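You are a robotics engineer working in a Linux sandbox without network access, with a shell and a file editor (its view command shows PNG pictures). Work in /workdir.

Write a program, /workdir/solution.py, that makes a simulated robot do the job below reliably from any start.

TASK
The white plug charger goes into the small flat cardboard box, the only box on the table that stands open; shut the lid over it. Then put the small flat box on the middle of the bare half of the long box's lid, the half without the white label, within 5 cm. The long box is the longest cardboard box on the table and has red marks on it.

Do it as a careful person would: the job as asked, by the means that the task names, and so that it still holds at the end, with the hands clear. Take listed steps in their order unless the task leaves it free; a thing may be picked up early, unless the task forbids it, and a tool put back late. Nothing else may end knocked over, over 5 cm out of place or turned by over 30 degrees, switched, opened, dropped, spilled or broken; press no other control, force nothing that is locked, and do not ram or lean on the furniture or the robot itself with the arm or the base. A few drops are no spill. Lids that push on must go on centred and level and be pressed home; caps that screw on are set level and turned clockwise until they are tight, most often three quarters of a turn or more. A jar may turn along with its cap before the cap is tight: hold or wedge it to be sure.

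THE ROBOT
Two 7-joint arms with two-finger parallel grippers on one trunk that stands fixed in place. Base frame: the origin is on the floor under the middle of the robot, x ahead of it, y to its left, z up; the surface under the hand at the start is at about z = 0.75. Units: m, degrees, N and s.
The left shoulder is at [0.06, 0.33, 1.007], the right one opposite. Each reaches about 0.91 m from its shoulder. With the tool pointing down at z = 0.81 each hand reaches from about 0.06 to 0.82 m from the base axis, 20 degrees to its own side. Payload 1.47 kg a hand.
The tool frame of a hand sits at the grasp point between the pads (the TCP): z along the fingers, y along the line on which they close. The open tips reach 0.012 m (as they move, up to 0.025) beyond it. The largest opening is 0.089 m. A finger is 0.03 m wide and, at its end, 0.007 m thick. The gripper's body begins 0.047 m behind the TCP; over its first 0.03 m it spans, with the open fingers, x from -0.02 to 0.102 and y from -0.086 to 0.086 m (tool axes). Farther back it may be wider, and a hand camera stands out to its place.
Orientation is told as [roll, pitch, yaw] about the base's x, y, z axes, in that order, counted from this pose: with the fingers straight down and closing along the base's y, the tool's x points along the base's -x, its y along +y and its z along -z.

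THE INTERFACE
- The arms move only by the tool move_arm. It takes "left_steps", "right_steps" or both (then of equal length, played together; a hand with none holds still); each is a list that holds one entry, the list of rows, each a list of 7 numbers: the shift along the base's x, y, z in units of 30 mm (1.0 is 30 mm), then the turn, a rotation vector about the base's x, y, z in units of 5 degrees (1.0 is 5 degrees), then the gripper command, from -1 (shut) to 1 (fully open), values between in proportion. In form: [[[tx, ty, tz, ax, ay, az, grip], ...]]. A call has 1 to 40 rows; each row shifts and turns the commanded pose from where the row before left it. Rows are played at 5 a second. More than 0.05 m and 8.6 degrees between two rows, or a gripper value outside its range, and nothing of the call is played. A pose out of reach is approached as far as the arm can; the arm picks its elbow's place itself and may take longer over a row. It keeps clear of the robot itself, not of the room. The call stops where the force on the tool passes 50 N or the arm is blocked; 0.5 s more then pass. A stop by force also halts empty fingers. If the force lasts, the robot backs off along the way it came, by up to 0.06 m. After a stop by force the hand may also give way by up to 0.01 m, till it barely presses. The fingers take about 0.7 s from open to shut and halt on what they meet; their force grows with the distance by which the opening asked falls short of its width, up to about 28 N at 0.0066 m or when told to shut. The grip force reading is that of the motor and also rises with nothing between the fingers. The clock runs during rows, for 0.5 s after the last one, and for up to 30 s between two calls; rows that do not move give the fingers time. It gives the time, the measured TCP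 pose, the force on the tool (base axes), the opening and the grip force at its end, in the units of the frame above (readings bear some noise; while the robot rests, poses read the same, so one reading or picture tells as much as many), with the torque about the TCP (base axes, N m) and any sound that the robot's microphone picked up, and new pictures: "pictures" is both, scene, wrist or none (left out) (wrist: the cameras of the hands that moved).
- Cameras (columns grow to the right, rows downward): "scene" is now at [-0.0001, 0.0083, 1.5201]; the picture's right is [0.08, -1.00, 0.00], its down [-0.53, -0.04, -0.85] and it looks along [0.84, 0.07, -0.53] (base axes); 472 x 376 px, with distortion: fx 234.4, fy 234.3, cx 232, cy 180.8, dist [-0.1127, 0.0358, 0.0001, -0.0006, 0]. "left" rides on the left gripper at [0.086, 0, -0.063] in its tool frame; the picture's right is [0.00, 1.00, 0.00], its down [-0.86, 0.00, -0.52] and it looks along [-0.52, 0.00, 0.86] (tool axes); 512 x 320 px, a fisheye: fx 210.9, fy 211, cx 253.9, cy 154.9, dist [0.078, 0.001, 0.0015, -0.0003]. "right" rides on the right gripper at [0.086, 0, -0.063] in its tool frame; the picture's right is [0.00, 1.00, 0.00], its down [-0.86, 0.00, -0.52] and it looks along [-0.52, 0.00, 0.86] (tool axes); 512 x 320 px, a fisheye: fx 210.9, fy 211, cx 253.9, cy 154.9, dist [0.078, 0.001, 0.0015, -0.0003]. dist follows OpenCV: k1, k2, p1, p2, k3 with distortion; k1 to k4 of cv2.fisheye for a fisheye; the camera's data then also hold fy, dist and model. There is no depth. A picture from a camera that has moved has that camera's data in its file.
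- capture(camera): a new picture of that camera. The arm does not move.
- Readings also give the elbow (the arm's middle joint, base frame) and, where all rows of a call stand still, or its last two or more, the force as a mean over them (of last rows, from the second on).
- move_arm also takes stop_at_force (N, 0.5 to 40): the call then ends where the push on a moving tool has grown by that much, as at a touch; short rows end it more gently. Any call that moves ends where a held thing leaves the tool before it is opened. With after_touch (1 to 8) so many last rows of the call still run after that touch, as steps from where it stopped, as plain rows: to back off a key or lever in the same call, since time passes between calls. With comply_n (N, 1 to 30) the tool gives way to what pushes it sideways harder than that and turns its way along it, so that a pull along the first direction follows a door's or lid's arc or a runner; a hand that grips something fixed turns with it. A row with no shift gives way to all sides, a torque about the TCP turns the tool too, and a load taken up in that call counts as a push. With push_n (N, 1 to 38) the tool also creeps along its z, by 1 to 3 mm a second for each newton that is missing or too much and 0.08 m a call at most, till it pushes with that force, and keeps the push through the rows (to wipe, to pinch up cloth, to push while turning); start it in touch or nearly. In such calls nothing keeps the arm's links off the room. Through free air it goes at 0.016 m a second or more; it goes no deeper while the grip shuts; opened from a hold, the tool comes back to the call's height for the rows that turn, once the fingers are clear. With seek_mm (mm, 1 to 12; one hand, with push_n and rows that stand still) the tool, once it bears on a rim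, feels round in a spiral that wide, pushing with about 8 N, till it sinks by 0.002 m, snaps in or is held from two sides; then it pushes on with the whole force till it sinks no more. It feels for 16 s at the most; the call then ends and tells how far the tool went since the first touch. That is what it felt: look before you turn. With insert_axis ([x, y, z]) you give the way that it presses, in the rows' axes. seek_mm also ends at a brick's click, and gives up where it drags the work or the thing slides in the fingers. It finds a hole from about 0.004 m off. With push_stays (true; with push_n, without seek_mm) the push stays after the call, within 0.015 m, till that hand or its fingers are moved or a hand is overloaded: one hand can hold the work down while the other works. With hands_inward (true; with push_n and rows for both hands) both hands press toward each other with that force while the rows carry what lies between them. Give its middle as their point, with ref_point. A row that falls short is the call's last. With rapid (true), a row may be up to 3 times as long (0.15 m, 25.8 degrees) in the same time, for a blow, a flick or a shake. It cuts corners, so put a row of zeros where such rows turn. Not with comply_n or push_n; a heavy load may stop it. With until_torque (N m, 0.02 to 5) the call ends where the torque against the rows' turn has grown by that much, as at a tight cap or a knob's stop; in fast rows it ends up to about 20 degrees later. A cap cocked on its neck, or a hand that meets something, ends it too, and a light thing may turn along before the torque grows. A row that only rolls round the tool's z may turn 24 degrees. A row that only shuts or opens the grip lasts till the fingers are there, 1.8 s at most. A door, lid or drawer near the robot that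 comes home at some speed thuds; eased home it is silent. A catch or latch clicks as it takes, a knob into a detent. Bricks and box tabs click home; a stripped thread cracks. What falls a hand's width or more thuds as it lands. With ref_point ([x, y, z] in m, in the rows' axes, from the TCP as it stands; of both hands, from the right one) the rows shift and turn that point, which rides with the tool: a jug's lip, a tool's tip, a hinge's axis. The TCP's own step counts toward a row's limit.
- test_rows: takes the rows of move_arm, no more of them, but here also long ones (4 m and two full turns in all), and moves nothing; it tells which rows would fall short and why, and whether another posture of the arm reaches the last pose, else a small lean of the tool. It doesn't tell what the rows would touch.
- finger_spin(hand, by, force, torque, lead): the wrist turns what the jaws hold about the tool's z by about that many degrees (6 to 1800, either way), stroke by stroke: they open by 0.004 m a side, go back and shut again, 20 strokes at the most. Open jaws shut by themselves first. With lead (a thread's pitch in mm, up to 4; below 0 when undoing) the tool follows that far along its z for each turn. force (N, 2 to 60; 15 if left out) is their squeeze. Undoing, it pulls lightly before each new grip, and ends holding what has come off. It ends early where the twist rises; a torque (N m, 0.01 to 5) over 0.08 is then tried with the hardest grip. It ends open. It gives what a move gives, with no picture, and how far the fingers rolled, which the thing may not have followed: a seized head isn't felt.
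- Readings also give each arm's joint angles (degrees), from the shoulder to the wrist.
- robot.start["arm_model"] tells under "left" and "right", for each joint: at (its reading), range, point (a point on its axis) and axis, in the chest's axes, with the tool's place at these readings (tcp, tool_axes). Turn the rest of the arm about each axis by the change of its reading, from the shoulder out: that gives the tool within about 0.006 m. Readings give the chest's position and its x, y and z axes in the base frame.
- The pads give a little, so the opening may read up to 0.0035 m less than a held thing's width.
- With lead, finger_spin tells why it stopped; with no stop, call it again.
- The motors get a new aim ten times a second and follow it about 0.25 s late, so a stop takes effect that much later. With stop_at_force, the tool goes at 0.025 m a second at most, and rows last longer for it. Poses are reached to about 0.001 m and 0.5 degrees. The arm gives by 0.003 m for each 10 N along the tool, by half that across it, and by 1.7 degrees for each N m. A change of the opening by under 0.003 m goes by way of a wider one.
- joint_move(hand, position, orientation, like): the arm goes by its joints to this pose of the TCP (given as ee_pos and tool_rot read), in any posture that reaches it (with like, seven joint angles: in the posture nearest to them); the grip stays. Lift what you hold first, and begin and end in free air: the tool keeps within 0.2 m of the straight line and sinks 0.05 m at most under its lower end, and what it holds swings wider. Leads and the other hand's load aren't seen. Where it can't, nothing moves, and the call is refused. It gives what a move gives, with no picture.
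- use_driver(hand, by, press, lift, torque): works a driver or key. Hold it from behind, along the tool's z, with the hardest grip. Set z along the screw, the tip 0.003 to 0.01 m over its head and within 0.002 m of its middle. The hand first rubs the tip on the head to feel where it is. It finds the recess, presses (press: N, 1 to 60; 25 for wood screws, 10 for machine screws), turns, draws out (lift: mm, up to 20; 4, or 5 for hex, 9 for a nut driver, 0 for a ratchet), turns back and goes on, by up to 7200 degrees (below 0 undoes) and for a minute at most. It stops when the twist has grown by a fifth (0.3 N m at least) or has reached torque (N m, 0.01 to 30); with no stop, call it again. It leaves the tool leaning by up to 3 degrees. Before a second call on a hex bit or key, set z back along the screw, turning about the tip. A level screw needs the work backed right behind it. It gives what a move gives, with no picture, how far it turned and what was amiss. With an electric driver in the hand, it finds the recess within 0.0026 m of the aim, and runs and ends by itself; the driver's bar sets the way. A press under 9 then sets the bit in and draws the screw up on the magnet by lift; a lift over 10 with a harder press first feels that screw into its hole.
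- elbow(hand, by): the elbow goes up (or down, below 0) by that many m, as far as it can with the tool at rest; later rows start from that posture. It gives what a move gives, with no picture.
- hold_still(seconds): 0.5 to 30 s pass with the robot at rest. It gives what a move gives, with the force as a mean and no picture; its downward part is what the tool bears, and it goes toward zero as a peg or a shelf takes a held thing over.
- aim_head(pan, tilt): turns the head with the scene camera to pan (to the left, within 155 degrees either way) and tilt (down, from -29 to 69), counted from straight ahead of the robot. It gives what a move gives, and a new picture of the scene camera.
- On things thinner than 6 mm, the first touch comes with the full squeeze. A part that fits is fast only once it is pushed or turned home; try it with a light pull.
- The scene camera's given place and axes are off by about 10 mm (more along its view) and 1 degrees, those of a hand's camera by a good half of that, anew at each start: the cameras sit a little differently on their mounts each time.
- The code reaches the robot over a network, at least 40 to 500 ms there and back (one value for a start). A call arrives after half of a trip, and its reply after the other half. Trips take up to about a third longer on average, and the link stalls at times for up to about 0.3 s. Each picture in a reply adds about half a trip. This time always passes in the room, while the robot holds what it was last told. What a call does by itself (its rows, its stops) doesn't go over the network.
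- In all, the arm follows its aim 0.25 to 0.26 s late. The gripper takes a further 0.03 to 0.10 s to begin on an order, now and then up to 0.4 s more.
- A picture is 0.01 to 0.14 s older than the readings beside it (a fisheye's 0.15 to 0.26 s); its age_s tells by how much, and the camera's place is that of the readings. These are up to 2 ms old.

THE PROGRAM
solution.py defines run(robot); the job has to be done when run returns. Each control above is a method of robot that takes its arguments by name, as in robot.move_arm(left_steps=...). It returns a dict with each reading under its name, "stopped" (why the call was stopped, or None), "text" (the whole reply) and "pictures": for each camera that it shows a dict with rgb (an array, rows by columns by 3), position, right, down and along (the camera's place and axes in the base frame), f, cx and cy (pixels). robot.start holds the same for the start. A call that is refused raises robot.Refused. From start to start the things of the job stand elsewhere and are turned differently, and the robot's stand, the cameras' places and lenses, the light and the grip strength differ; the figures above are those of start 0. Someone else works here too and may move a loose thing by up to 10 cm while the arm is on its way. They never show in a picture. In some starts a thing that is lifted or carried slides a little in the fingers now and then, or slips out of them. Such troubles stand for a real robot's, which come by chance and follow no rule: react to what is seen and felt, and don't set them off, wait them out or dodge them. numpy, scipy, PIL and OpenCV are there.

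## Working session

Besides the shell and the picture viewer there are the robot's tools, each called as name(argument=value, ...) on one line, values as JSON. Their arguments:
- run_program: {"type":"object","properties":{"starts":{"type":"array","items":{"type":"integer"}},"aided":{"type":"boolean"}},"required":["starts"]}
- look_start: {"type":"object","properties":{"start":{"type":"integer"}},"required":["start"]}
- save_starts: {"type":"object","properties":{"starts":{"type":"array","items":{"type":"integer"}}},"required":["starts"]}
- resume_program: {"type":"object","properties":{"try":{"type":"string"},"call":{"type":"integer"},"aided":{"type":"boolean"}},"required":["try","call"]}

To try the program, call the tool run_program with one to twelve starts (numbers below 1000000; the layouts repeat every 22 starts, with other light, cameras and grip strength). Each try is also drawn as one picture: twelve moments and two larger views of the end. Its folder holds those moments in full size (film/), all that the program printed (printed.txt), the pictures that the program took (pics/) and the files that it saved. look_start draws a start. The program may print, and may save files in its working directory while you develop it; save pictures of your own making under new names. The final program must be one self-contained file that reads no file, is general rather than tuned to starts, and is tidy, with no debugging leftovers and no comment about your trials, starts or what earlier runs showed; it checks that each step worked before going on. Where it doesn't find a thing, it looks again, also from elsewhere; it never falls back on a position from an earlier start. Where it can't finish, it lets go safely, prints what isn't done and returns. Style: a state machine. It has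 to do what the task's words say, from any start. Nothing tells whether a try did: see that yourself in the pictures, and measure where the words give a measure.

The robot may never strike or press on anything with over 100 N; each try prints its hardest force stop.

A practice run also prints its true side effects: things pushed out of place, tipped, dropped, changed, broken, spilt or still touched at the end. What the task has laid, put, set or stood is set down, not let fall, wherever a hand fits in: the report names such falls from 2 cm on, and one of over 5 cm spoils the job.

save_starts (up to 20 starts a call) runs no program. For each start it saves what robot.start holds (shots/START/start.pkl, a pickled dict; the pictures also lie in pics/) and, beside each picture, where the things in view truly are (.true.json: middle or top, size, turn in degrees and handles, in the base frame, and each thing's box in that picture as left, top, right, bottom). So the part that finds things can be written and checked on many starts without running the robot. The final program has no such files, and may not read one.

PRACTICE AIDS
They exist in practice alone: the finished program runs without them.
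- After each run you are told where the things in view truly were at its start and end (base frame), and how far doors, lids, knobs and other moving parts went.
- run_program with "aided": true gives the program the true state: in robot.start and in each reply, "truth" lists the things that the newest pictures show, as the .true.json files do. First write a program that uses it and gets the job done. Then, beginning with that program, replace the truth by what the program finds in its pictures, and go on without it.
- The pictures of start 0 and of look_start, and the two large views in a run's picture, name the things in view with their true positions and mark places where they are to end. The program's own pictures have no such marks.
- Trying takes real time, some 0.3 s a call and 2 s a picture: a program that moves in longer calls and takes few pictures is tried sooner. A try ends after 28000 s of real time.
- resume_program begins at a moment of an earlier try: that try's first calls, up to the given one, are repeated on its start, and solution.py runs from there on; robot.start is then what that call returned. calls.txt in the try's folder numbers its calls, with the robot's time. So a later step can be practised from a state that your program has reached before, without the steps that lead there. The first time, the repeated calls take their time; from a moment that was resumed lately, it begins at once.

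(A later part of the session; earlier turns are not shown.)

```bash
cd /workdir && ls && cat dev/build.sh && wc -l src/*.py && cat src/a_vision.py
```

```text
dev
pics
runs
shots
solution.py
src
start0
#!/bin/bash
cd /workdir; cat src/a_vision.py src/b_motion.py src/c_job.py > dev/sol.py
if [ "$1" = final ]; then cp dev/sol.py solution.py; else cat dev/sol.py dev/hook.py > solution.py; fi
python3 -c "import sys; sys.path.insert(0,'/workdir'); import solution"; wc -l dev/sol.py
  439 src/a_vision.py
  466 src/b_motion.py
  376 src/c_job.py
 1281 total
"""Pack the charger into the small flat box, shut its lid and set the box on the long box.

Lengths are in m and angles in degrees, in the robot's base frame.
A thing's state is (x, y, z of its underside, yaw, form); the form is the small box's lid angle,
or which way up the charger is.
A hand's pose is (x, y, z, heading, pitch): the hand camera's side faces the heading, the jaws
close across it, and with a positive pitch the fingers point down and along the heading.
"""
import itertools
from collections import Counter, namedtuple
from contextlib import suppress
from enum import Enum, auto

import cv2
import numpy as np
from scipy import ndimage
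from scipy.linalg import block_diag
from scipy.optimize import least_squares
from scipy.spatial import cKDTree
from scipy.spatial.transform import Rotation

TABLE = 0.75


# ---------------------------------------------------------------- geometry

def wrap(angle):
    return (angle + 180) % 360 - 180


def turned(points, angle, plane=(0, 1)):
    """Turn points by an angle, or by as many angles, from one axis toward another."""
    i, j = plane
    cos, sin = np.cos(np.radians(angle)), np.sin(np.radians(angle))
    out = np.asarray(points, float) + np.zeros(np.shape(angle) + (1,))
    out[..., i], out[..., j] = cos * out[..., i] - sin * out[..., j], sin * out[..., i] + cos * out[..., j]
    return out


def product(*values):
    return np.array(list(itertools.product(*values)), float)


def correlation(samples, pattern):
    samples, pattern = samples - samples.mean(-1, keepdims=True), pattern - pattern.mean()
    return samples @ pattern / (np.linalg.norm(samples, axis=-1) * np.linalg.norm(pattern) + 1e-9)


def lattice(x, y, z):
    """Weights that blend a cuboid's eight corners into points at these fractions of its sides."""
    fractions = product(x, y, z)[:, None]
    return np.where(product((0, 1), (0, 1), (0, 1)), fractions, 1 - fractions).prod(2)


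# ---------------------------------------------------------------- pictures

class View:
    """A picture with its lens, and with the bare wooden table told apart from all else."""

    def __init__(self, picture, offset=np.zeros(3)):
        self.lens = picture
        self.axes = np.array([picture["right"], picture["down"], picture["along"]])
        self.position = picture["position"] + offset @ self.axes
        rgb = picture["rgb"].astype(np.float32)
        self.yellow = rgb[..., 0] - rgb[..., 2]
        level = np.log(cv2.GaussianBlur(rgb, (0, 0), 0.7) + 6)
        tint = level[..., 1:] - level[..., :1]
        tint -= np.median(tint[tint[..., 1] <= max(-0.7, tint[..., 1].min())], axis=0)
        self.pale, self.red = tint[..., 1], tint[..., 1] / 4 - tint[..., 0]
        tape = (self.pale < 0.4) & (self.red < -0.15)
        self.bare = ndimage.binary_opening((self.pale < 0.4) & ~tape)
        self.bright = level[..., 1] - np.median(level[..., 1][self.bare] if self.bare.any() else 0)
        inward, outward = ndimage.distance_transform_edt(~self.bare), ndimage.distance_transform_edt(self.bare)
        self.depth = np.where(self.bare, 0.5 - outward, inward - 0.5)
        self.depth[ndimage.binary_opening(tape)] = -9

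    def project(self, points):
        x, y, z = np.moveaxis((points - self.position) @ self.axes.T, -1, 0)
        k = self.lens["dist"]
        radius = np.hypot(x, y) + 1e-9
        if self.lens["model"] == "fisheye":
            angle = np.arctan2(radius, z)
            terms = (k[3], k[2], k[1], k[0], 1)
        else:
            angle = radius / np.maximum(z, 0.01)
            terms = (k[4], k[1], k[0], 1)
        scale = angle * np.polyval(terms, angle ** 2) / radius
        return np.stack([self.lens["f"] * x * scale + self.lens["cx"],
                         self.lens["fy"] * y * scale + self.lens["cy"]], -1)

    @staticmethod
    def sample(image, pixels, outside=0.0):
        return ndimage.map_coordinates(image, [pixels[..., 1], pixels[..., 0]], order=1, cval=outside)

    def at(self, image, points):
        return self.sample(image, self.project(points))

    def cover(self, points):
        """How deep, in m, points lie within whatever hides the table; negative over bare table."""
        pixels = self.sample(self.depth, self.project(points), outside=99.0)
        return pixels * np.linalg.norm(points - self.position, axis=-1) / self.lens["f"]

    def outline(self, corners, parts):
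        """Sample the joint silhouette of convex parts: blends of their corners, and outward normals."""
        along = corners.mean(0) - self.position
        along /= np.linalg.norm(along)
        right = np.cross(self.axes[1], along)
        local = (corners - self.position) @ np.array([right, np.cross(along, right), along]).T
        flat = (local[:, :2] / local[:, 2:]).astype(np.float32)
        hulls = [part[cv2.convexHull(flat[part], returnPoints=False).ravel()] for part in parts]
        pixels, unit = self.project(corners), np.eye(len(corners))
        blends, onward = [], []
        for hull in hulls:
            for i, j in zip(hull, np.roll(hull, -1)):
                count = max(1, round(np.linalg.norm(pixels[i] - pixels[j]) / 2))
                blends += [unit[i] + (unit[j] - unit[i]) * (n + 0.5) / count for n in range(count)]
                onward += [corners[j] - corners[i]] * count
        blends = np.array(blends)
        spots = (lambda p: p[:, :2] / p[:, 2:])(blends @ local)
        points = blends @ corners
        keep = self.sample(np.ones_like(self.depth), self.project(points)) > 0
        for hull in hulls:
            keep &= [cv2.pointPolygonTest(flat[hull], tuple(spot), True) < 0.1 / self.lens["f"] for spot in spots]
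        tangent = self.project(points + 0.01 * np.array(onward)) - self.project(points)
        tangent /= np.linalg.norm(tangent, axis=1, keepdims=True) + 1e-12
        return blends[keep], (tangent[:, ::-1] * [1, -1])[keep]

    def edges(self, pixels, normals, reach):
        """Along each normal, the offset of the sharpest step onto the table, and whether it is a clear one."""
        offsets = np.arange(-reach - 2, reach + 2.01, 0.5)
        profile = self.sample(self.yellow, pixels[:, None] + offsets[:, None] * normals[:, None], np.nan)
        step = np.nan_to_num(profile[:, 6:] + profile[:, 5:-1] - profile[:, 1:-5] - profile[:, :-6])
        rows, peak = np.arange(len(step)), step[:, 1:-1].argmax(1) + 1
        before, top, after = (step[rows, peak + n] for n in (-1, 0, 1))
        fine = np.clip((before - after) / np.minimum(before - 2 * top + after, -1e-6), -2, 2) / 4
        return offsets[peak + 3] + fine, top > 0.5 * np.fmax(profile[rows, peak + 6], 20)


# ---------------------------------------------------------------- shapes

class Shape:
    """A thing made of convex parts, each of them the hull of a few cuboids."""

    spacing = 0.02  # between the points on its edges that a match tests
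    inset = 0.0  # how far these points lie within the silhouette
    slack = None  # how far a fit may lightly change each number of a state

    def __init__(self, *parts):
        self.model = np.vstack([product(*cuboid) for part in parts for cuboid in part])
        self.parts = np.split(np.arange(len(self.model)), np.cumsum([8 * len(part) for part in parts])[:-1])
        ends, ribs = (0, 1), []
        for cuboid in self.model.reshape(-1, 8, 3):
            x, y, z = [(np.arange(n) + 0.5) / n for n in np.round(np.ptp(cuboid, axis=0) / self.spacing)]
            ribs.append(np.vstack([lattice(*sides) for sides in ((x, ends, ends), (ends, y, ends), (ends, ends, z))
                                   if min(map(len, sides))]))
        self.ribs = block_diag(*ribs)

    def corners(self, states):
        raise NotImplementedError

    def likeness(self, view, states):
        """What the colours add to a match."""
        return 0.0

    def match(self, view, states, tolerance):
        """Reward the edges that run along the table's border, and punish those that lie on bare table."""
        cover = (view.cover(self.ribs @ self.corners(states)) - self.inset) / tolerance
        return (np.exp(-cover ** 2) - 3 * np.clip(-cover - 1, 0, 1)).mean(-1) + self.likeness(view, states)

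    def search(self, view, states, spread, tolerance):
        """Improve the best state of each neighbourhood by ever smaller random steps; the best comes first."""
        score = np.concatenate([self.match(view, some, tolerance) for some in np.array_split(states, 20)])
        states = states[np.argsort(-score)]
        leaders = np.unique(states // (5 * spread + 1e-9) * (spread > 0), axis=0, return_index=True)[1]
        states = states[np.sort(leaders)[:120]]
        blur = 1.2 * np.linalg.norm(self.corners(states[0]).mean(0) - view.position) / view.lens["f"]
        random = np.random.default_rng(0)
        for shrink in (1, 0.7, 0.5, 0.35):
            trials = states[:, None] + shrink * spread * random.normal(size=(len(states), 24, len(spread)))
            trials[:, 0] = states
            score = self.match(view, trials, max(shrink * tolerance, blur))
            states = trials[np.arange(len(states)), score.argmax(1)]
        return states[np.argsort(-score.max(1))]

    def fit(self, view, state):
        """Draw the silhouette onto the picture's edges; return the state and the share that they confirm."""
        change = np.zeros(len(state))
        for reach in (6, 3, 2):
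            corners = self.corners(state + change * self.slack)
            blends, normals = view.outline(corners, self.parts)
            pixels = view.project(blends @ corners)
            offsets, clear = view.edges(pixels, normals, reach)
            if clear.sum() < 15:
                return state, 0.0
            targets = pixels + offsets[:, None] * normals

            def misses(change):
                pixels = view.project(blends @ self.corners(state + change * self.slack))
                return np.r_[((pixels - targets) * normals).sum(1)[clear], change]

            result = least_squares(misses, change, loss="soft_l1", f_scale=0.5, max_nfev=12, x_scale="jac")
            change = result.x
        return state + change * self.slack, np.sum(np.abs(result.fun[:clear.sum()]) < 1.2) / len(clear)


class Thing(Shape):
    """A shape that stands on the table."""

    forms = (0,)
    enough = 0.6  # the share of its outline that a picture must confirm
    near = 0.13  # how far to its side the camera may be
    sag = 0.0  # how far it may slide down in the fingers while they keep hold of it

    def local(self, states):
        return self.model

    @staticmethod
    def place(points, states):
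        return turned(points, states[..., None, 3]) + states[..., None, :3]

    def corners(self, states):
        return self.place(self.local(states), states)

    def bounds(self, state):
        return np.array([self.local(state).min(0), self.local(state).max(0)])

    def cloud(self, state):
        """Points all through the thing, in its own frame."""
        clouds = []
        for plain, cuboid in zip(self.model.reshape(-1, 8, 3), self.local(state).reshape(-1, 8, 3)):
            fractions = [np.linspace(0, 1, 2 + int(side / 0.008)) for side in np.ptp(plain, axis=0)]
            clouds.append(lattice(*fractions) @ cuboid)
        return np.vstack(clouds)

    def well_seen(self, view, state):
        """Whether the picture was taken from so nearly overhead that it can be trusted."""
        return np.linalg.norm(state[:2] - view.position[:2]) < self.near

    def sightings(self, view, places, form, count):
        """The likeliest states at these places, with the share of each one's outline that is confirmed."""
        cover = view.cover(places + (0, 0, 0.015))
        places = places[(cover > 0) & (cover < self.model.max() + 0.04)]
        if len(places) < 3:
            return []
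        states = np.array([(*place, yaw, form) for place in places for yaw in range(0, 360, 15)])
        distinct = []
        for state in self.search(view, states, np.array([0.006, 0.006, 0, 6, 0]), 0.012):
            if all(np.linalg.norm(state[:2] - other[:2]) > 0.05 or abs(wrap(state[3] - other[3])) > 45
                   for other in distinct):
                distinct.append(state)
        return [self.fit(view, state) for state in distinct[:count]]

    def guesses(self, view, form):
        """Rough states, the likeliest first, from a picture of the whole table."""
        places = product(np.arange(0.3, 1.05, 0.0125), np.arange(-0.7, 0.45, 0.0125), (TABLE,))
        found = self.sightings(view, places, form, 12)
        found.sort(key=lambda item: -item[1] - self.match(view, item[0], 0.012))
        distinct = []
        for state, _ in found:
            if all(np.linalg.norm(state[:2] - other[:2]) > 0.1 for other in distinct):
                distinct.append(state)
        return distinct[:3]

    def locate(self, view, guess, leniency=0.0):
        """The thing's exact state near a guess, from a hand camera's picture, or None."""
        found = [self.fit(view, guess)]
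        if found[0][1] < self.enough + 0.2 - leniency or self.likeness(view, found[0][0]) < -0.05:
            span = np.arange(-0.16, 0.161, 0.01)
            places = product(span + guess[0], span + guess[1], (TABLE,))
            found += [item for form in self.forms for item in self.sightings(view, places, form, 6)]
        found = [(state, share + self.likeness(view, state)) for state, share in found]
        found = [(state, score - np.linalg.norm(state[:2] - guess[:2]))
                 for state, score in found if score >= self.enough - leniency]
        return max(found, key=lambda item: item[1])[0] if found else None


class Charger(Thing):
    """The white plug charger: flat with its prongs toward +x, or on its side or its back with its thin way along y."""

    name = "charger"
    forms = FLAT, ON_SIDE, ON_BACK = 0, 1, 2
    slack = np.array([0.02, 0.02, 1e-5, 20, 1e-5])
    enough, sag = 0.7, 0.009
    spacing, inset = 0.012, 0.004

    def __init__(self):
        super().__init__([((-0.0317, 0.0124), (-0.0139, 0.0139), (0.0046, 0.0205)),
                          ((-0.0271, 0.0078), (-0.0185, 0.0185), (0.0046, 0.0205)),
                          ((-0.0271, 0.0078), (-0.0139, 0.0139), (0.0, 0.0251))],
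                         [((0.0104, 0.0303), (0.0071, 0.0119), (0.0096, 0.0144))],
                         [((0.0104, 0.0303), (-0.0119, -0.0071), (0.0096, 0.0144))])
        x, y, z = self.model.T
        self.models = np.array([self.model, np.c_[x, z - 0.0125, y + 0.0185], np.c_[y, z - 0.0125, x + 0.0317]])
        self.tops = np.array([product((-0.02, 0.0), (-0.007, 0.007), (0.022,)),
                              product((-0.02, 0.0), (-0.004, 0.004), (0.034,)),
                              product((-0.002, 0.002), (-0.006, 0.006), (0.041,))])

    def local(self, states):
        return self.models[np.rint(states[..., 4]).astype(int)]

    def likeness(self, view, states):
        top = self.place(self.tops[np.rint(states[..., 4]).astype(int)], states)
        pale, bright = view.at(view.pale, top).mean(-1), view.at(view.bright, top).mean(-1)
        return np.minimum(pale - 1.0, 0) + np.minimum(bright, 0)


class SmallBox(Thing):
    """The small flat box: long along x and hinged at +y, with a tuck flap on its lid."""

    name = "small box"
    forms = (95, 65, 35, 0)
    hinge = np.array([0, 0.0393, 0.0329])
    sticker = np.array([0.017, 0.0225, 0.035])
    floor, sag = 0.003, 0.027
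    slack = np.array([0.02, 0.02, 1e-5, 20, 10])

    def __init__(self):
        super().__init__([((-0.0577, 0.0577), (-0.0414, 0.0414), (0.0, 0.0318))],
                         [((-0.0583, 0.0583), (-0.0816, 0.0), (-0.001, 0.001))],
                         [((-0.0485, 0.0485), (-0.0773, -0.0753), (-0.0154, 0.0))])

    def local(self, states):
        lid = turned(self.model[8:], -np.maximum(states[..., None, 4], 0), (1, 2)) + self.hinge
        return np.concatenate([np.broadcast_to(self.model[:8], lid.shape[:-2] + (8, 3)), lid], -2)

    def cloud(self, state):
        points = super().cloud(state)
        return points[(np.abs(points[:, :2]) > (0.053, 0.036)).any(1) | (points[:, 2] > 0.032)]

    def well_seen(self, view, state):
        behind_lid = state[4] > 45 and turned(view.position - state[:3], -state[3])[1] > 0.055
        return super().well_seen(view, state) and not behind_lid

    def filled(self, view, state):
        """Whether the open box shows a bright patch of the charger's size, with three sharp sides at least."""
        poses = product(np.arange(-0.039, 0.04, 0.003), np.arange(-0.021, 0.022, 0.003), (0.025,), range(0, 180, 15))
        sides = np.vstack([turned(product((1,), (-0.5, 0, 0.5), (0,)), turn) for turn in range(0, 360, 90)])
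        rings = [self.place(sides * (0.022 + margin, 0.0185 + margin, 0), poses) for margin in (-0.005, 0.005)]
        inner, outer = (view.at(view.bright, self.place(ring, state)) for ring in rings)
        steps = np.sort((inner - outer).reshape(len(poses), 4, -1).mean(-1))
        return steps[:, 1].max() > 0.75

    def likeness(self, view, states):
        top = self.place(product((-0.035, 0, 0.035), (-0.02, 0.02), (0.03,)), states)
        unmarked = (view.at(view.pale, self.place(self.sticker[None], states))[..., 0] < 1.6) & (states[..., 4] < 30)
        return np.minimum(np.median(view.at(view.pale, top), axis=-1) - 0.45, 0) - 0.2 * unmarked

    def stray(self, view, state):
        """How far the shut box lies from this state, told by the blue sticker on its lid."""
        span = np.arange(-0.1, 0.1, 0.002)
        level = product(span, span, self.sticker[2:])
        blue = level[view.at(view.pale, self.place(level, state)) > 1.85]
        if len(blue) < 20:
            return np.inf
        return np.linalg.norm(np.median(blue, axis=0) - self.sticker)


class LongBox(Thing):
    """The long box, known by its lid: a white label toward +x, and red marks across the bare half."""

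    name = "long box"
    enough, near = 0.72, 0.25
    length, height = 0.254, 0.081

    def __init__(self):
        super().__init__([((-self.length / 2, self.length / 2), (-0.0505, 0.0505), (0.0, self.height))])
        self.lid = product(np.arange(-0.12, 0.121, 0.008), np.arange(-0.044, 0.045, 0.011), (self.height,))
        x, y, _ = self.lid.T
        self.label = (np.abs(x - 0.068) < 0.042) & (y > -0.036)
        self.bare_half = x < 0.02
        self.marks = ((np.abs(x + 0.042 + 0.2 * y) < 0.008) & (y < 0.01) | (np.abs(x + 0.036) < 0.012) & (y > 0.038))

    def match(self, view, states, tolerance=None):
        pixels = view.project(self.place(self.lid, states))
        label = correlation(view.sample(view.pale, pixels), self.label)
        marks = correlation(view.sample(view.red, pixels[..., self.bare_half, :]), self.marks[self.bare_half])
        return (label + marks) / 2

    def fit(self, view, state):
        nearby = state + product((-0.01, 0, 0.01), (-0.01, 0, 0.01), (0,), (-3, 0, 3), (0,))
        state = self.search(view, nearby, np.array([0.003, 0.003, 0, 1.5, 0]), 0.0)[0]
        return state, self.match(view, state)

    def in_place(self, view, state):
        """Whether the label still shows where it should, with the bare half hidden."""
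        pale = view.sample(view.pale, view.project(self.place(self.lid, state)), np.nan)
        seen = np.isfinite(pale) & (self.lid[:, 0] > -0.01)
        return seen.sum() < 60 or correlation(pale[seen], self.label[seen]) > 0.7

    def bare_middle(self, state):
        return self.place(np.array([[-self.length / 4, 0, self.height]]), state)[0]


class Fingers(Shape):
    """The pads of an open gripper; the state is how far they seem shifted from where the arm holds them."""

    spacing = 0.008
    slack = np.full(3, 0.02)

    def __init__(self, position, rotation, width):
        super().__init__(*([((-0.0148, 0.015), (side * width / 2, side * (width / 2 + 0.0075)), (-0.026, 0.0097))]
                           for side in (-1, 1)))
        self.model = self.model @ rotation.T + position

    def corners(self, states):
        return self.model + states[..., None, :]


class Clutter:
    """What may stand on the table: all space over it through which no picture has shown bare table."""

    cell, levels = 0.005, np.arange(0.005, 0.08, 0.01)

    def __init__(self):
        self.x, self.y = np.meshgrid(np.arange(0.3, 1.1, self.cell), np.arange(-0.75, 0.5, self.cell), indexing="ij")
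        self.count = np.full(self.x.shape, len(self.levels))

    def carve(self, view, doubt):
        """Clear what this picture sees through, short of so many pixels round everything in it."""
        bare = ndimage.binary_erosion(view.bare, iterations=doubt).astype(np.float32)
        for index, level in enumerate(self.levels):
            left = self.count > index
            points = np.c_[self.x[left], self.y[left], np.full(left.sum(), TABLE + level)]
            self.count[left] = np.where(view.at(bare, points) > 0.5, index, self.count[left])

    def cloud(self, known):
        """Points on the clutter's surface, leaving out the places of the known things."""
        count = self.count.copy()
        for thing, state in known.items():
            local = turned(np.dstack([self.x, self.y]) - state[:2], -state[3])
            low, high = thing.bounds(state)[:, :2]
            count[((local > low - 0.012) & (local < high + 0.012)).all(-1)] = 0
        lowest = np.minimum(ndimage.minimum_filter(count, 3), count - 1)
        skins = [(lowest <= index) & (index < count) for index in range(len(self.levels))]
        return np.vstack([np.c_[self.x[skin], self.y[skin], np.full(skin.sum(), TABLE + level + 0.005)]
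                          for skin, level in zip(skins, self.levels)])


CHARGER, BOX, STAND = Charger(), SmallBox(), LongBox()
```

```bash
cd /workdir && cat src/b_motion.py
```

```text
# ---------------------------------------------------------------- arms

OPEN = 0.089  # the jaws' widest opening
CRUISE = 0.96  # the height at which a hand clears everything on the table
SHELF = 0.40  # how far to the left the room is free
DOWN = np.diag([1.0, -1.0, -1.0])
UPRIGHT = np.diag([-1.0, 1.0, -1.0])
REST = {"left": np.array([0.38, 0.27, 1.12, -15, 10]), "right": np.array([0.38, -0.42, 1.12, 0, 10])}


class Setback(Exception):
    """A step did not go as planned."""


def attitude(poses):
    angles = (poses[..., 3:5] * (1, -1)).reshape(-1, 2)
    return (Rotation.from_euler("ZY", angles, degrees=True).as_matrix() @ DOWN).reshape(poses.shape[:-1] + (3, 3))


def shifted(pose, back=0.0, up=0.0, height=None):
    """The pose drawn back against its heading and raised, or brought to a height."""
    pose = pose + np.r_[turned((-back, 0, up), pose[3]), 0, 0]
    if height is not None:
        pose[2] = height
    return pose


def way_out(pose):
    """Poses that leave a thing along the fingers and then rise clear of everything."""
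    clear = shifted(pose, back=0.06 * np.tan(np.radians(pose[4])), up=0.06)
    return [clear, shifted(clear, height=max(CRUISE, pose[2] + 0.14))]


def fingertip(width):
    """How far the fingers reach beyond the TCP at this opening."""
    return np.interp(width, (0, 0.036, 0.06, OPEN), (0.025, 0.024, 0.021, 0.012))


def gripper(width):
    """The gripper with its camera as cuboids in the tool frame."""
    tip, half = fingertip(width), width / 2
    knuckle = np.interp(width, (0, 0.036, OPEN), (0.047, 0.062, 0.082))
    fingers = [((-0.015, 0.015), sorted((side * half, side * (half + thick))), (-0.05, end))
               for side in (-1, 1) for thick, end in ((0.009, tip), (0.028, tip - 0.036))]
    return np.array(fingers + [((-0.02, 0.02), (-knuckle, knuckle), (-0.085, tip - 0.055)),
                               ((-0.024, 0.024), (-0.048, 0.048), (-0.08, -0.047)),
                               ((-0.045, 0.09), (-0.05, 0.05), (-0.25, -0.078)),
                               ((-0.053, -0.03), (-0.016, 0.016), (-0.11, -0.074)),
                               ((0.07, 0.104), (-0.022, 0.022), (-0.095, -0.056))])


class Chain:
    """An arm's kinematics, for many postures at once; joint angles are in radians."""

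    def __init__(self, start, hand):
        model = start["arm_model"][hand]
        chest, axes = np.array(start["chest position"]), np.array(start["chest axes"])
        self.zero = np.radians(model["at"])
        self.low, self.high = np.radians(model["range"]).T
        self.points = np.array(model["point"]) @ axes + chest
        self.axes = np.array(model["axis"]) @ axes
        self.axes /= np.linalg.norm(self.axes, axis=1, keepdims=True)
        self.tcp = np.array(model["tcp"]) @ axes + chest
        self.tool = (np.array(model["tool_axes"]) @ axes).T
        self.other_hand = REST["left" if hand == "right" else "right"][:3] + product((0,), (0,), (0, 0.1, 0.2))

    def forward(self, joints):
        turn, shift = np.tile(np.eye(3), (len(joints), 1, 1)), np.zeros((len(joints), 3))
        points, axes = [], []
        for point, axis, angle in zip(self.points, self.axes, (joints - self.zero).T):
            points.append(turn @ point + shift)
            axes.append(turn @ axis)
            turn = turn @ Rotation.from_rotvec(angle[:, None] * axis).as_matrix()
            shift = points[-1] - turn @ point
        return turn @ self.tcp + shift, turn @ self.tool, np.stack(points, 1), np.stack(axes, 1)

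    @staticmethod
    def elbow_room(points, axes):
        """How far the elbow's housing keeps from the shelf on the robot's left."""
        x, y, _ = points[:, 3].T
        return np.interp(x, (0.2, 0.3), (SHELF, SHELF + 0.04)) - y - 0.075 * np.abs(axes[:, 3, 1])

    def stopovers(self, here, there):
        """A posture to pass on the way between two others, if going straight would swing wide or low."""
        changes = np.radians(product((0,), (0, 15, -15, 30, -30), (0,), (0, -20), (0,), (0,), (0,)))
        middles, blend = (here + there) / 2 + changes, np.linspace(0, 1, 10)[:, None, None]
        joints = np.concatenate([here + blend * (middles - here), middles + blend * (there - middles)])
        position, _, points, axes = self.forward(joints.reshape(-1, 7))
        start, end = position[0], position[-1]
        excess = np.c_[-0.02 - self.elbow_room(points, axes), np.maximum(points[:, 5, 1], position[:, 1]) - SHELF,
                       min(start[2], end[2]) - 0.03 - position[:, 2]].clip(0).reshape(len(joints), -1, 3)
        risk = (excess - np.maximum(excess[0], excess[-1])).clip(0).max(0).sum(1) + 0.01 * np.abs(changes).sum(1)
        straight = position[::len(middles)]
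        swing = np.linalg.norm(straight[:, None] - np.linspace(start, end, 20), axis=-1).min(1).max()
        return [middles[risk.argmin()]] if risk[0] > 0 or swing > 0.15 else []

    def solve(self, joints, poses, steps):
        """Follow the poses with the least joint motion, as the robot does; return the joints and their strain."""
        wanted = attitude(poses)
        for step in range(steps + 1):
            position, rotation, points, axes = self.forward(joints)
            twist = Rotation.from_matrix(wanted @ rotation.transpose(0, 2, 1)).as_rotvec()
            error = np.hstack([poses[:, :3] - position, 0.25 * twist])
            if step < steps:
                jacobian = np.concatenate([np.cross(axes, position[:, None] - points), 0.25 * axes], 2)
                normal = jacobian.transpose(0, 2, 1) @ jacobian + 1e-4 * np.eye(6)
                move = (jacobian @ np.linalg.solve(normal, error[..., None]))[..., 0]
                joints = joints + move / np.maximum(1, np.abs(move).max(1, keepdims=True) / 0.4)
        spare = np.degrees(np.minimum(joints - self.low, self.high - joints))
        bend = np.degrees(joints[:, 3])
        gap = np.linalg.norm(points[:, 5:, None] - self.other_hand, axis=-1).min((1, 2))
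        margins = np.c_[(spare - 8) / 20, (bend - 35) / 25, (160 - bend) / 20, self.elbow_room(points, axes) / 0.03,
                        (points[:, 3, 2] - 1.0) / 0.15, (gap - 0.16) / 0.06]
        strain = (np.maximum(1 - margins, 0) ** 2).sum(1) + joints[:, [2, 4]] ** 2 @ (0.6, 0.2)
        return joints, np.where((margins > 0).all(1) & (np.linalg.norm(error, axis=1) < 0.002), strain, np.inf)

    def rate(self, routes):
        """For routes of equally many poses: the least strain of each, and the posture to begin it in."""
        firsts, which = np.unique(routes[:, 0], axis=0, return_inverse=True)
        swing = np.array([-50, -25, 0, 25, 50])
        offset = firsts[:, :2] - self.points[0, :2]
        bearing = np.degrees(np.arctan2(offset[:, 1:], offset[:, :1]))
        side, roll = self.axes[0, 2], 0.8 * wrap(bearing - firsts[:, 3:4])
        seeds = np.stack(np.broadcast_arrays(side * (bearing - swing), 25, side * swing, 100, 0, 60, roll), -1)
        starts, strain = self.solve(np.radians(seeds).reshape(-1, 7), np.repeat(firsts, len(swing), 0), 25)
        starts, strain = starts.reshape(len(firsts), -1, 7)[which], strain.reshape(len(firsts), -1)[which]
        joints = starts.copy()
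        for here, there in zip(routes.transpose(1, 0, 2), routes.transpose(1, 0, 2)[1:]):
            for poses in np.linspace(here, there, 1 + pieces(here, there, 0.06, 15))[1:]:
                route, seed = np.nonzero(np.isfinite(strain))
                if len(route):
                    joints[route, seed], more = self.solve(joints[route, seed], poses[route], 3)
                    strain[route, seed] = np.maximum(strain[route, seed], more)
        return strain.min(1), starts[np.arange(len(routes)), strain.argmin(1)]


def pieces(here, there, shift, turn):
    """Into how many steps of at most this shift and turn the way between poses falls."""
    distance, angle = (np.linalg.norm(part, axis=-1).max() for part in np.split(there - here, [3], axis=-1))
    return int(np.ceil(max(1, distance / shift, angle / turn)))


class Arm:
    """One arm with its gripper and camera; every move checks that it arrived."""

    def __init__(self, robot, hand):
        self.robot, self.hand = robot, hand
        self.chain = Chain(robot.start, hand)
        self.reply = robot.start
        self.heading = 0.0
        self.opening = OPEN
        self.held = None
        self.aim, self.missed_aims = REST[hand], []
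        self.camera_offset, self.camera_trust = np.zeros(3), 0.0

    def read(self, name):
        return np.array(self.reply[f"{self.hand}_{name}"])

    def rotation(self):
        return Rotation.from_euler("xyz", self.read("tool_rot"), degrees=True).as_matrix() @ UPRIGHT

    def pose(self):
        heading, tilt, _ = Rotation.from_matrix(self.rotation() @ DOWN).as_euler("ZYX", degrees=True)
        return np.r_[self.read("ee_pos"), self.heading + wrap(heading - self.heading), -tilt]

    def call(self, control, **arguments):
        try:
            self.reply = getattr(self.robot, control)(**arguments)
        except self.robot.Refused as refusal:
            raise self.failure(f"refused to move: {refusal}") from None
        if self.held and (not self.spans(self.held) or "left the tool" in (self.reply["stopped"] or "")):
            self.held = None
            raise Setback(f"what the {self.hand} hand held has slipped out")

    def failure(self, words):
        self.missed_aims.append(self.aim)
        return Setback(f"the {self.hand} arm {words}")

    def wariness(self, routes):
        """A cost for each route that leads through poses which this arm has failed to get to."""
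        gaps = np.abs(routes[:, :, None] - np.reshape(self.missed_aims, (-1, 5)))
        return 2 * (gaps < (0.03, 0.03, 0.03, 15, 6)).all(-1).any(1).sum(1)

    def spans(self, widths):
        return widths[0] <= self.read("grip_width") <= widths[1]

    def play(self, rows, **options):
        grip = 2 * self.opening / OPEN - 1
        self.call("move_arm", **{f"{self.hand}_steps": [[[*map(float, row), grip] for row in rows]]}, **options)

    def glide(self, pose, pace, **options):
        """Go straight toward a pose, starting and ending gently; return whether nothing stopped the move."""
        here, self.aim = self.pose(), pose
        count = pieces(here, pose, pace, 4.5) + 1
        poses = here + (pose - here) * (0.5 - 0.5 * np.cos(np.linspace(0, np.pi, count + 1)))[:, None]
        turns = attitude(poses)
        turns[0] = self.rotation()
        twists = Rotation.from_matrix(turns[1:] @ turns[:-1].transpose(0, 2, 1)).as_rotvec(degrees=True)
        rows = np.vstack([np.c_[np.diff(poses[:, :3], axis=0) / 0.03, twists / 5], np.zeros(6)])
        for first in range(0, len(rows), 40):
            self.heading = poses[min(first + 20, count), 3]
            self.play(rows[first:first + 40], **options)
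            if self.reply["stopped"]:
                return False
        return True

    def unhindered(self):
        if self.reply["stopped"]:
            raise self.failure(f"was stopped: {self.reply['stopped']}")

    def move(self, pose, pace=0.025, **options):
        self.glide(pose, pace, **options)
        self.unhindered()
        if pieces(self.pose(), pose, 0.008, 4) > 1:
            raise self.failure("fell short of its aim")

    def touch(self, pose, force):
        """Come down on the pose, slowly at the end; return how far over it something was felt, or None."""
        if self.glide(shifted(pose, up=0.008), 0.005, stop_at_force=force):
            if self.glide(shifted(pose, up=-0.012), 0.001, stop_at_force=force):
                return None
        return self.pose()[2] - pose[2]

    def travel(self, pose, joints):
        """Go through free air to a pose, in the posture nearest to these joint angles."""
        self.aim = pose
        for posture in self.chain.stopovers(np.radians(self.read("joint angles")), joints):
            position, rotation = self.chain.forward(posture[None])[:2]
            self.swing(position[0], rotation[0], posture)
        self.swing(pose[:3], attitude(pose), joints)
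        self.heading = pose[3]

    def swing(self, position, rotation, joints):
        angles = Rotation.from_matrix(rotation @ UPRIGHT).as_euler("xyz", degrees=True)
        self.call("joint_move", hand=self.hand, position=position.tolist(), orientation=angles.tolist(),
                  like=np.degrees(joints).tolist())
        self.unhindered()

    def rest(self):
        pose = REST[self.hand]
        if np.linalg.norm(self.pose()[:3] - pose[:3]) > 0.02:
            if self.read("elbow")[1] > SHELF:
                self.call("elbow", hand=self.hand, by=0.15)
            self.travel(pose, self.chain.rate(pose[None, None])[1][0])

    def open(self, width):
        self.held = None
        if width != self.opening:
            self.opening = width
            self.play(np.zeros((3, 6)))

    def grasp(self, widths):
        self.open(0.0)
        if not self.spans(widths):
            raise Setback(f"the {self.hand} hand shut to {self.read('grip_width'):.3f} m and holds the thing badly")
        self.held = widths

    def look(self):
        """Take a picture at rest. Open fingers in it tell how the camera sits on its mount."""
        self.play(np.zeros((2, 6)), pictures="wrist")
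        picture = self.reply["pictures"][self.hand]
        if self.opening == OPEN and self.camera_trust < 0.65:
            view = View(picture)
            fingers = Fingers(self.read("ee_pos"), self.rotation(), self.read("grip_width"))
            across = np.arange(-0.015, 0.016, 0.003)
            shifts = product(across, across, np.arange(-0.03, 0.031, 0.005)) @ view.axes
            shift, share = fingers.fit(view, fingers.search(view, shifts, np.full(3, 0.002), 0.003)[0])
            if share > max(self.camera_trust, 0.3):
                self.camera_offset, self.camera_trust = -view.axes @ shift, share
        return View(picture, self.camera_offset)


# ---------------------------------------------------------------- routes

Grasp = namedtuple("Grasp", "offset heading pitch opening widths cost tilt", defaults=(0,))
Plan = namedtuple("Plan", "arm joints option")


def make_grasp(x, y, gap, heading, pitch, width, spare, cost=0.0):
    """A grasp in a thing's frame, with the fingertips a gap above the thing's underside."""
    z = gap + fingertip(width) * np.cos(np.radians(pitch)) + 0.015 * np.sin(np.radians(pitch))
    widths = (max(width - 0.015, 0.001), width + 0.005)
    return Grasp((x, y, z), heading, pitch, min(width + 2 * spare, OPEN), widths, cost)


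def charger_grasps():
    """Across the charger's body, leaning so far that the camera clears the box's raised lid."""
    return [make_grasp(x, 0, 0.004, heading, pitch, 0.037, spare, abs(pitch - 36) / 20 + heading / 400 - 30 * spare)
            for x, heading in ((-0.012, 0), (-0.008, 180)) for pitch in (35, 40, 45) for spare in (0.01, 0.005)]


def rough_charger_grasps(state):
    """Any grasp that will do to bring the charger nearer."""
    grasps = []
    for heading in range(0, 360, 15):
        along, across, _ = turned(CHARGER.local(state), -heading).T
        x, y = turned((along[:8].mean() - 0.005, (across.max() + across.min()) / 2), heading)
        skew = abs((heading + 45) % 90 - 45)
        for pitch in (10, 30, 45):
            cost = skew / 15 + 20 * np.ptp(across) + pitch / 60
            grasp = make_grasp(x, y, 0.004, heading, pitch, np.ptp(across), 0.007, cost)
            grasps.append(grasp._replace(widths=(0.018, grasp.widths[1])))
    return grasps


def turning_grasps(state):
    """Grasps of a standing charger that tilt it on the way, so far that it settles flat."""
    left, right = CHARGER.bounds(state)[:, 0]
    return [make_grasp((left + right) / 2, 0, 0.004, heading, pitch, right - left, 0.008)._replace(tilt=tilt)
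            for heading in (90, 270) for pitch, tilt in ((55, -60), (0, 60))]


def open_box_grasps():
    """A pinch of the front wall."""
    return [make_grasp(0, -0.039, 0.009, heading, pitch, 0.004, 0.01, pitch / 100)
            for heading in (0, 180) for pitch in (10, 25, 40)]


def lid_grasps():
    """A pinch of the raised lid's side edge, just over the hinge; the card is too thin to show in the opening."""
    return [make_grasp(x, 0.041, 0.038, heading, 42, 0.002, 0.026, 1.0)._replace(widths=(-0.002, 0.006))
            for x, heading in ((-0.061, 0), (0.061, 180))]


def shut_box_grasps(offset=0.0):
    """Across the box's short side, by an offset short of its middle."""
    return [make_grasp(x, 0, 0.005, heading, pitch, 0.082, 0.01, abs(pitch - 38) / 40)
            for x, heading in ((-offset, 0), (offset, 180)) for pitch in (15, 30, 38, 45, 52)]


class Carry:
    """A way to pick a thing up and set it down elsewhere, coming at its new place level from a lead before it."""

    def __init__(self, thing, source, target, grasp, lift, bow, lead, rise):
        self.thing, self.source, self.target, self.grasp = thing, source, target, grasp
        self.lift, self.bow, self.lead, self.rise = lift, bow, lead, rise
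        self.opening = grasp.opening
        self.extent = (abs(target[3] - source[3]) + abs(grasp.tilt)) / 120 + 3 * np.linalg.norm(target[:2] - source[:2])
        self.cost = grasp.cost + 50 * lift + 4 * abs(bow) + self.extent

    def hand_at(self, state):
        position = turned(self.grasp.offset, state[3]) + state[:3]
        return np.r_[position, state[3] + self.grasp.heading, self.grasp.pitch]

    def approach(self):
        take = self.hand_at(self.source)
        return [shifted(take, back=0.07, height=max(CRUISE, take[2] + 0.14)), shifted(take, back=0.04, up=0.08),
                shifted(take, up=0.045)]

    def taking(self):
        take = self.hand_at(self.source)
        return [shifted(take, up=0.045), take]

    def carrying(self):
        take, put = self.taking()[-1], self.putting()[-1]
        first, last = shifted(take, up=self.lift), shifted(put, back=self.lead, height=take[2] + self.lift)
        way = last[:2] - first[:2]
        aside = turned(way, 90) * self.bow / max(np.linalg.norm(way), 0.01)
        return [first, (first + last) / 2 + np.r_[aside, 0, 0, 0], last, shifted(last, height=put[2] + self.rise)]

    def putting(self):
        put = self.hand_at(self.target) + (0, 0, 0, 0, self.grasp.tilt)
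        return [shifted(put, up=self.rise), put]

    def poses(self):
        return self.approach() + self.taking() + self.carrying() + self.putting() + way_out(self.putting()[-1])

    def clearance(self, obstacles):
        """The room left round the hand and its load, even if the load sags in the fingers while it is carried."""
        load = (self.thing.bounds(self.source) - self.grasp.offset).T[None]
        sagging, landing = load - ((0, 0), (0, 0), (self.thing.sag, 0)), load + ((0, 0), (0, 0), (0.015, 0))
        return min(clearance(self.poses(), gripper(self.opening), attitude, obstacles),
                   clearance(self.carrying() + self.putting()[:1], sagging, self.load_axes, obstacles),
                   clearance(self.putting(), landing, self.load_axes, obstacles))

    def load_axes(self, pose):
        return turned(np.eye(3), pose[3] - self.grasp.heading).T


class Sweep:
    """A way to swing the lid shut with the closed fingertips, from behind it."""

    opening = 0.0

    def __init__(self, box, heading, pitch):
        self.thing, self.source, self.heading, self.pitch = BOX, box, heading, pitch
        self.cost = pitch / 30 + abs(np.cos(np.radians(heading))) / 2

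    def against(self, angle, gap=0.0):
        """The pose with the fingertips at the lid's outside when it stands at this angle."""
        pose = np.array([0, 0, 0, self.source[3] + self.heading, self.pitch], float)
        radius = np.interp(angle, (50, 90), (0.064, 0.073))
        spot = BOX.place(turned([(0, -radius, 0.0035 + gap)], -angle, (1, 2)) + BOX.hinge, self.source)[0]
        normal = turned(turned((0, 0, 1), -angle, (1, 2)), self.source[3])
        tips = product((-0.015, 0.015), (-0.008, 0.008), (fingertip(0),)) @ attitude(pose).T
        middle = tips.mean(0)
        pose[:3] = spot - middle + normal * ((middle - tips) @ normal).max()
        return pose

    def approach(self):
        return [shifted(self.swinging()[0], height=CRUISE + 0.02)]

    def swinging(self):
        angles = np.linspace(max(self.source[4], 20), 20, 6)
        return [self.against(angles[0], gap=0.025)] + [self.against(angle) for angle in angles]

    def poses(self):
        return self.approach() + self.swinging() + [self.against(0)] + way_out(self.against(0))

    def clearance(self, obstacles):
        return clearance(self.poses(), gripper(self.opening), attitude, obstacles)


class Glance:
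    """A pose from which the hand camera looks down on a spot."""

    def __init__(self, spot, heading, pitch, back, cost):
        self.pose = shifted(np.r_[spot[:2], max(CRUISE, spot[2] + 0.17), heading, pitch], back=back)
        self.cost = cost

    def poses(self):
        return [self.pose]

    def clearance(self, obstacles):
        return 1.0


def clearance(poses, cuboids, axes, obstacles):
    """The least distance between a tree of points and cuboids that ride along the poses."""
    least = 1.0
    for here, there in zip(poses, poses[1:]):
        for pose in np.linspace(here, there, 1 + pieces(here, there, 0.012, 6))[1:]:
            near = obstacles.data[obstacles.query_ball_point(pose[:3], 0.14)]
            local = ((near - pose[:3]) @ axes(pose))[:, None]
            outside = np.maximum(np.maximum(cuboids[..., 0] - local, local - cuboids[..., 1]), 0)
            least = np.sqrt((outside ** 2).sum(-1).min(initial=least ** 2))
            if least == 0:
                return least
    return least


def choose(arms, options, active, *clouds):
    """The cheapest option that an arm can follow all the way without touching the clouds of points, or None."""
    obstacles = cKDTree(np.vstack([np.empty((0, 3)), *clouds]))
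    options = sorted(options, key=lambda option: option.cost)
    best, least = None, np.inf
    for first in range(0, len(options), 150):
        batch = options[first:first + 150]
        if batch[0].cost + 1 >= least:
            break
        routes, ranked = np.array([option.poses() for option in batch]), []
        for arm in arms:
            strains, postures = arm.chain.rate(routes)
            efforts = strains + arm.wariness(routes) + (arm is not active) / 2
            ranked += [(effort + option.cost, Plan(arm, joints, option))
                       for option, effort, joints in zip(batch, efforts, postures)]
        for cost, plan in sorted(ranked, key=lambda item: item[0]):
            if cost >= least:
                break
            room = plan.option.clearance(obstacles)
            cost += 80 * max(0, 0.015 - room)
            if room > 0.003 and cost < least:
                best, least = plan, cost
    return best
```

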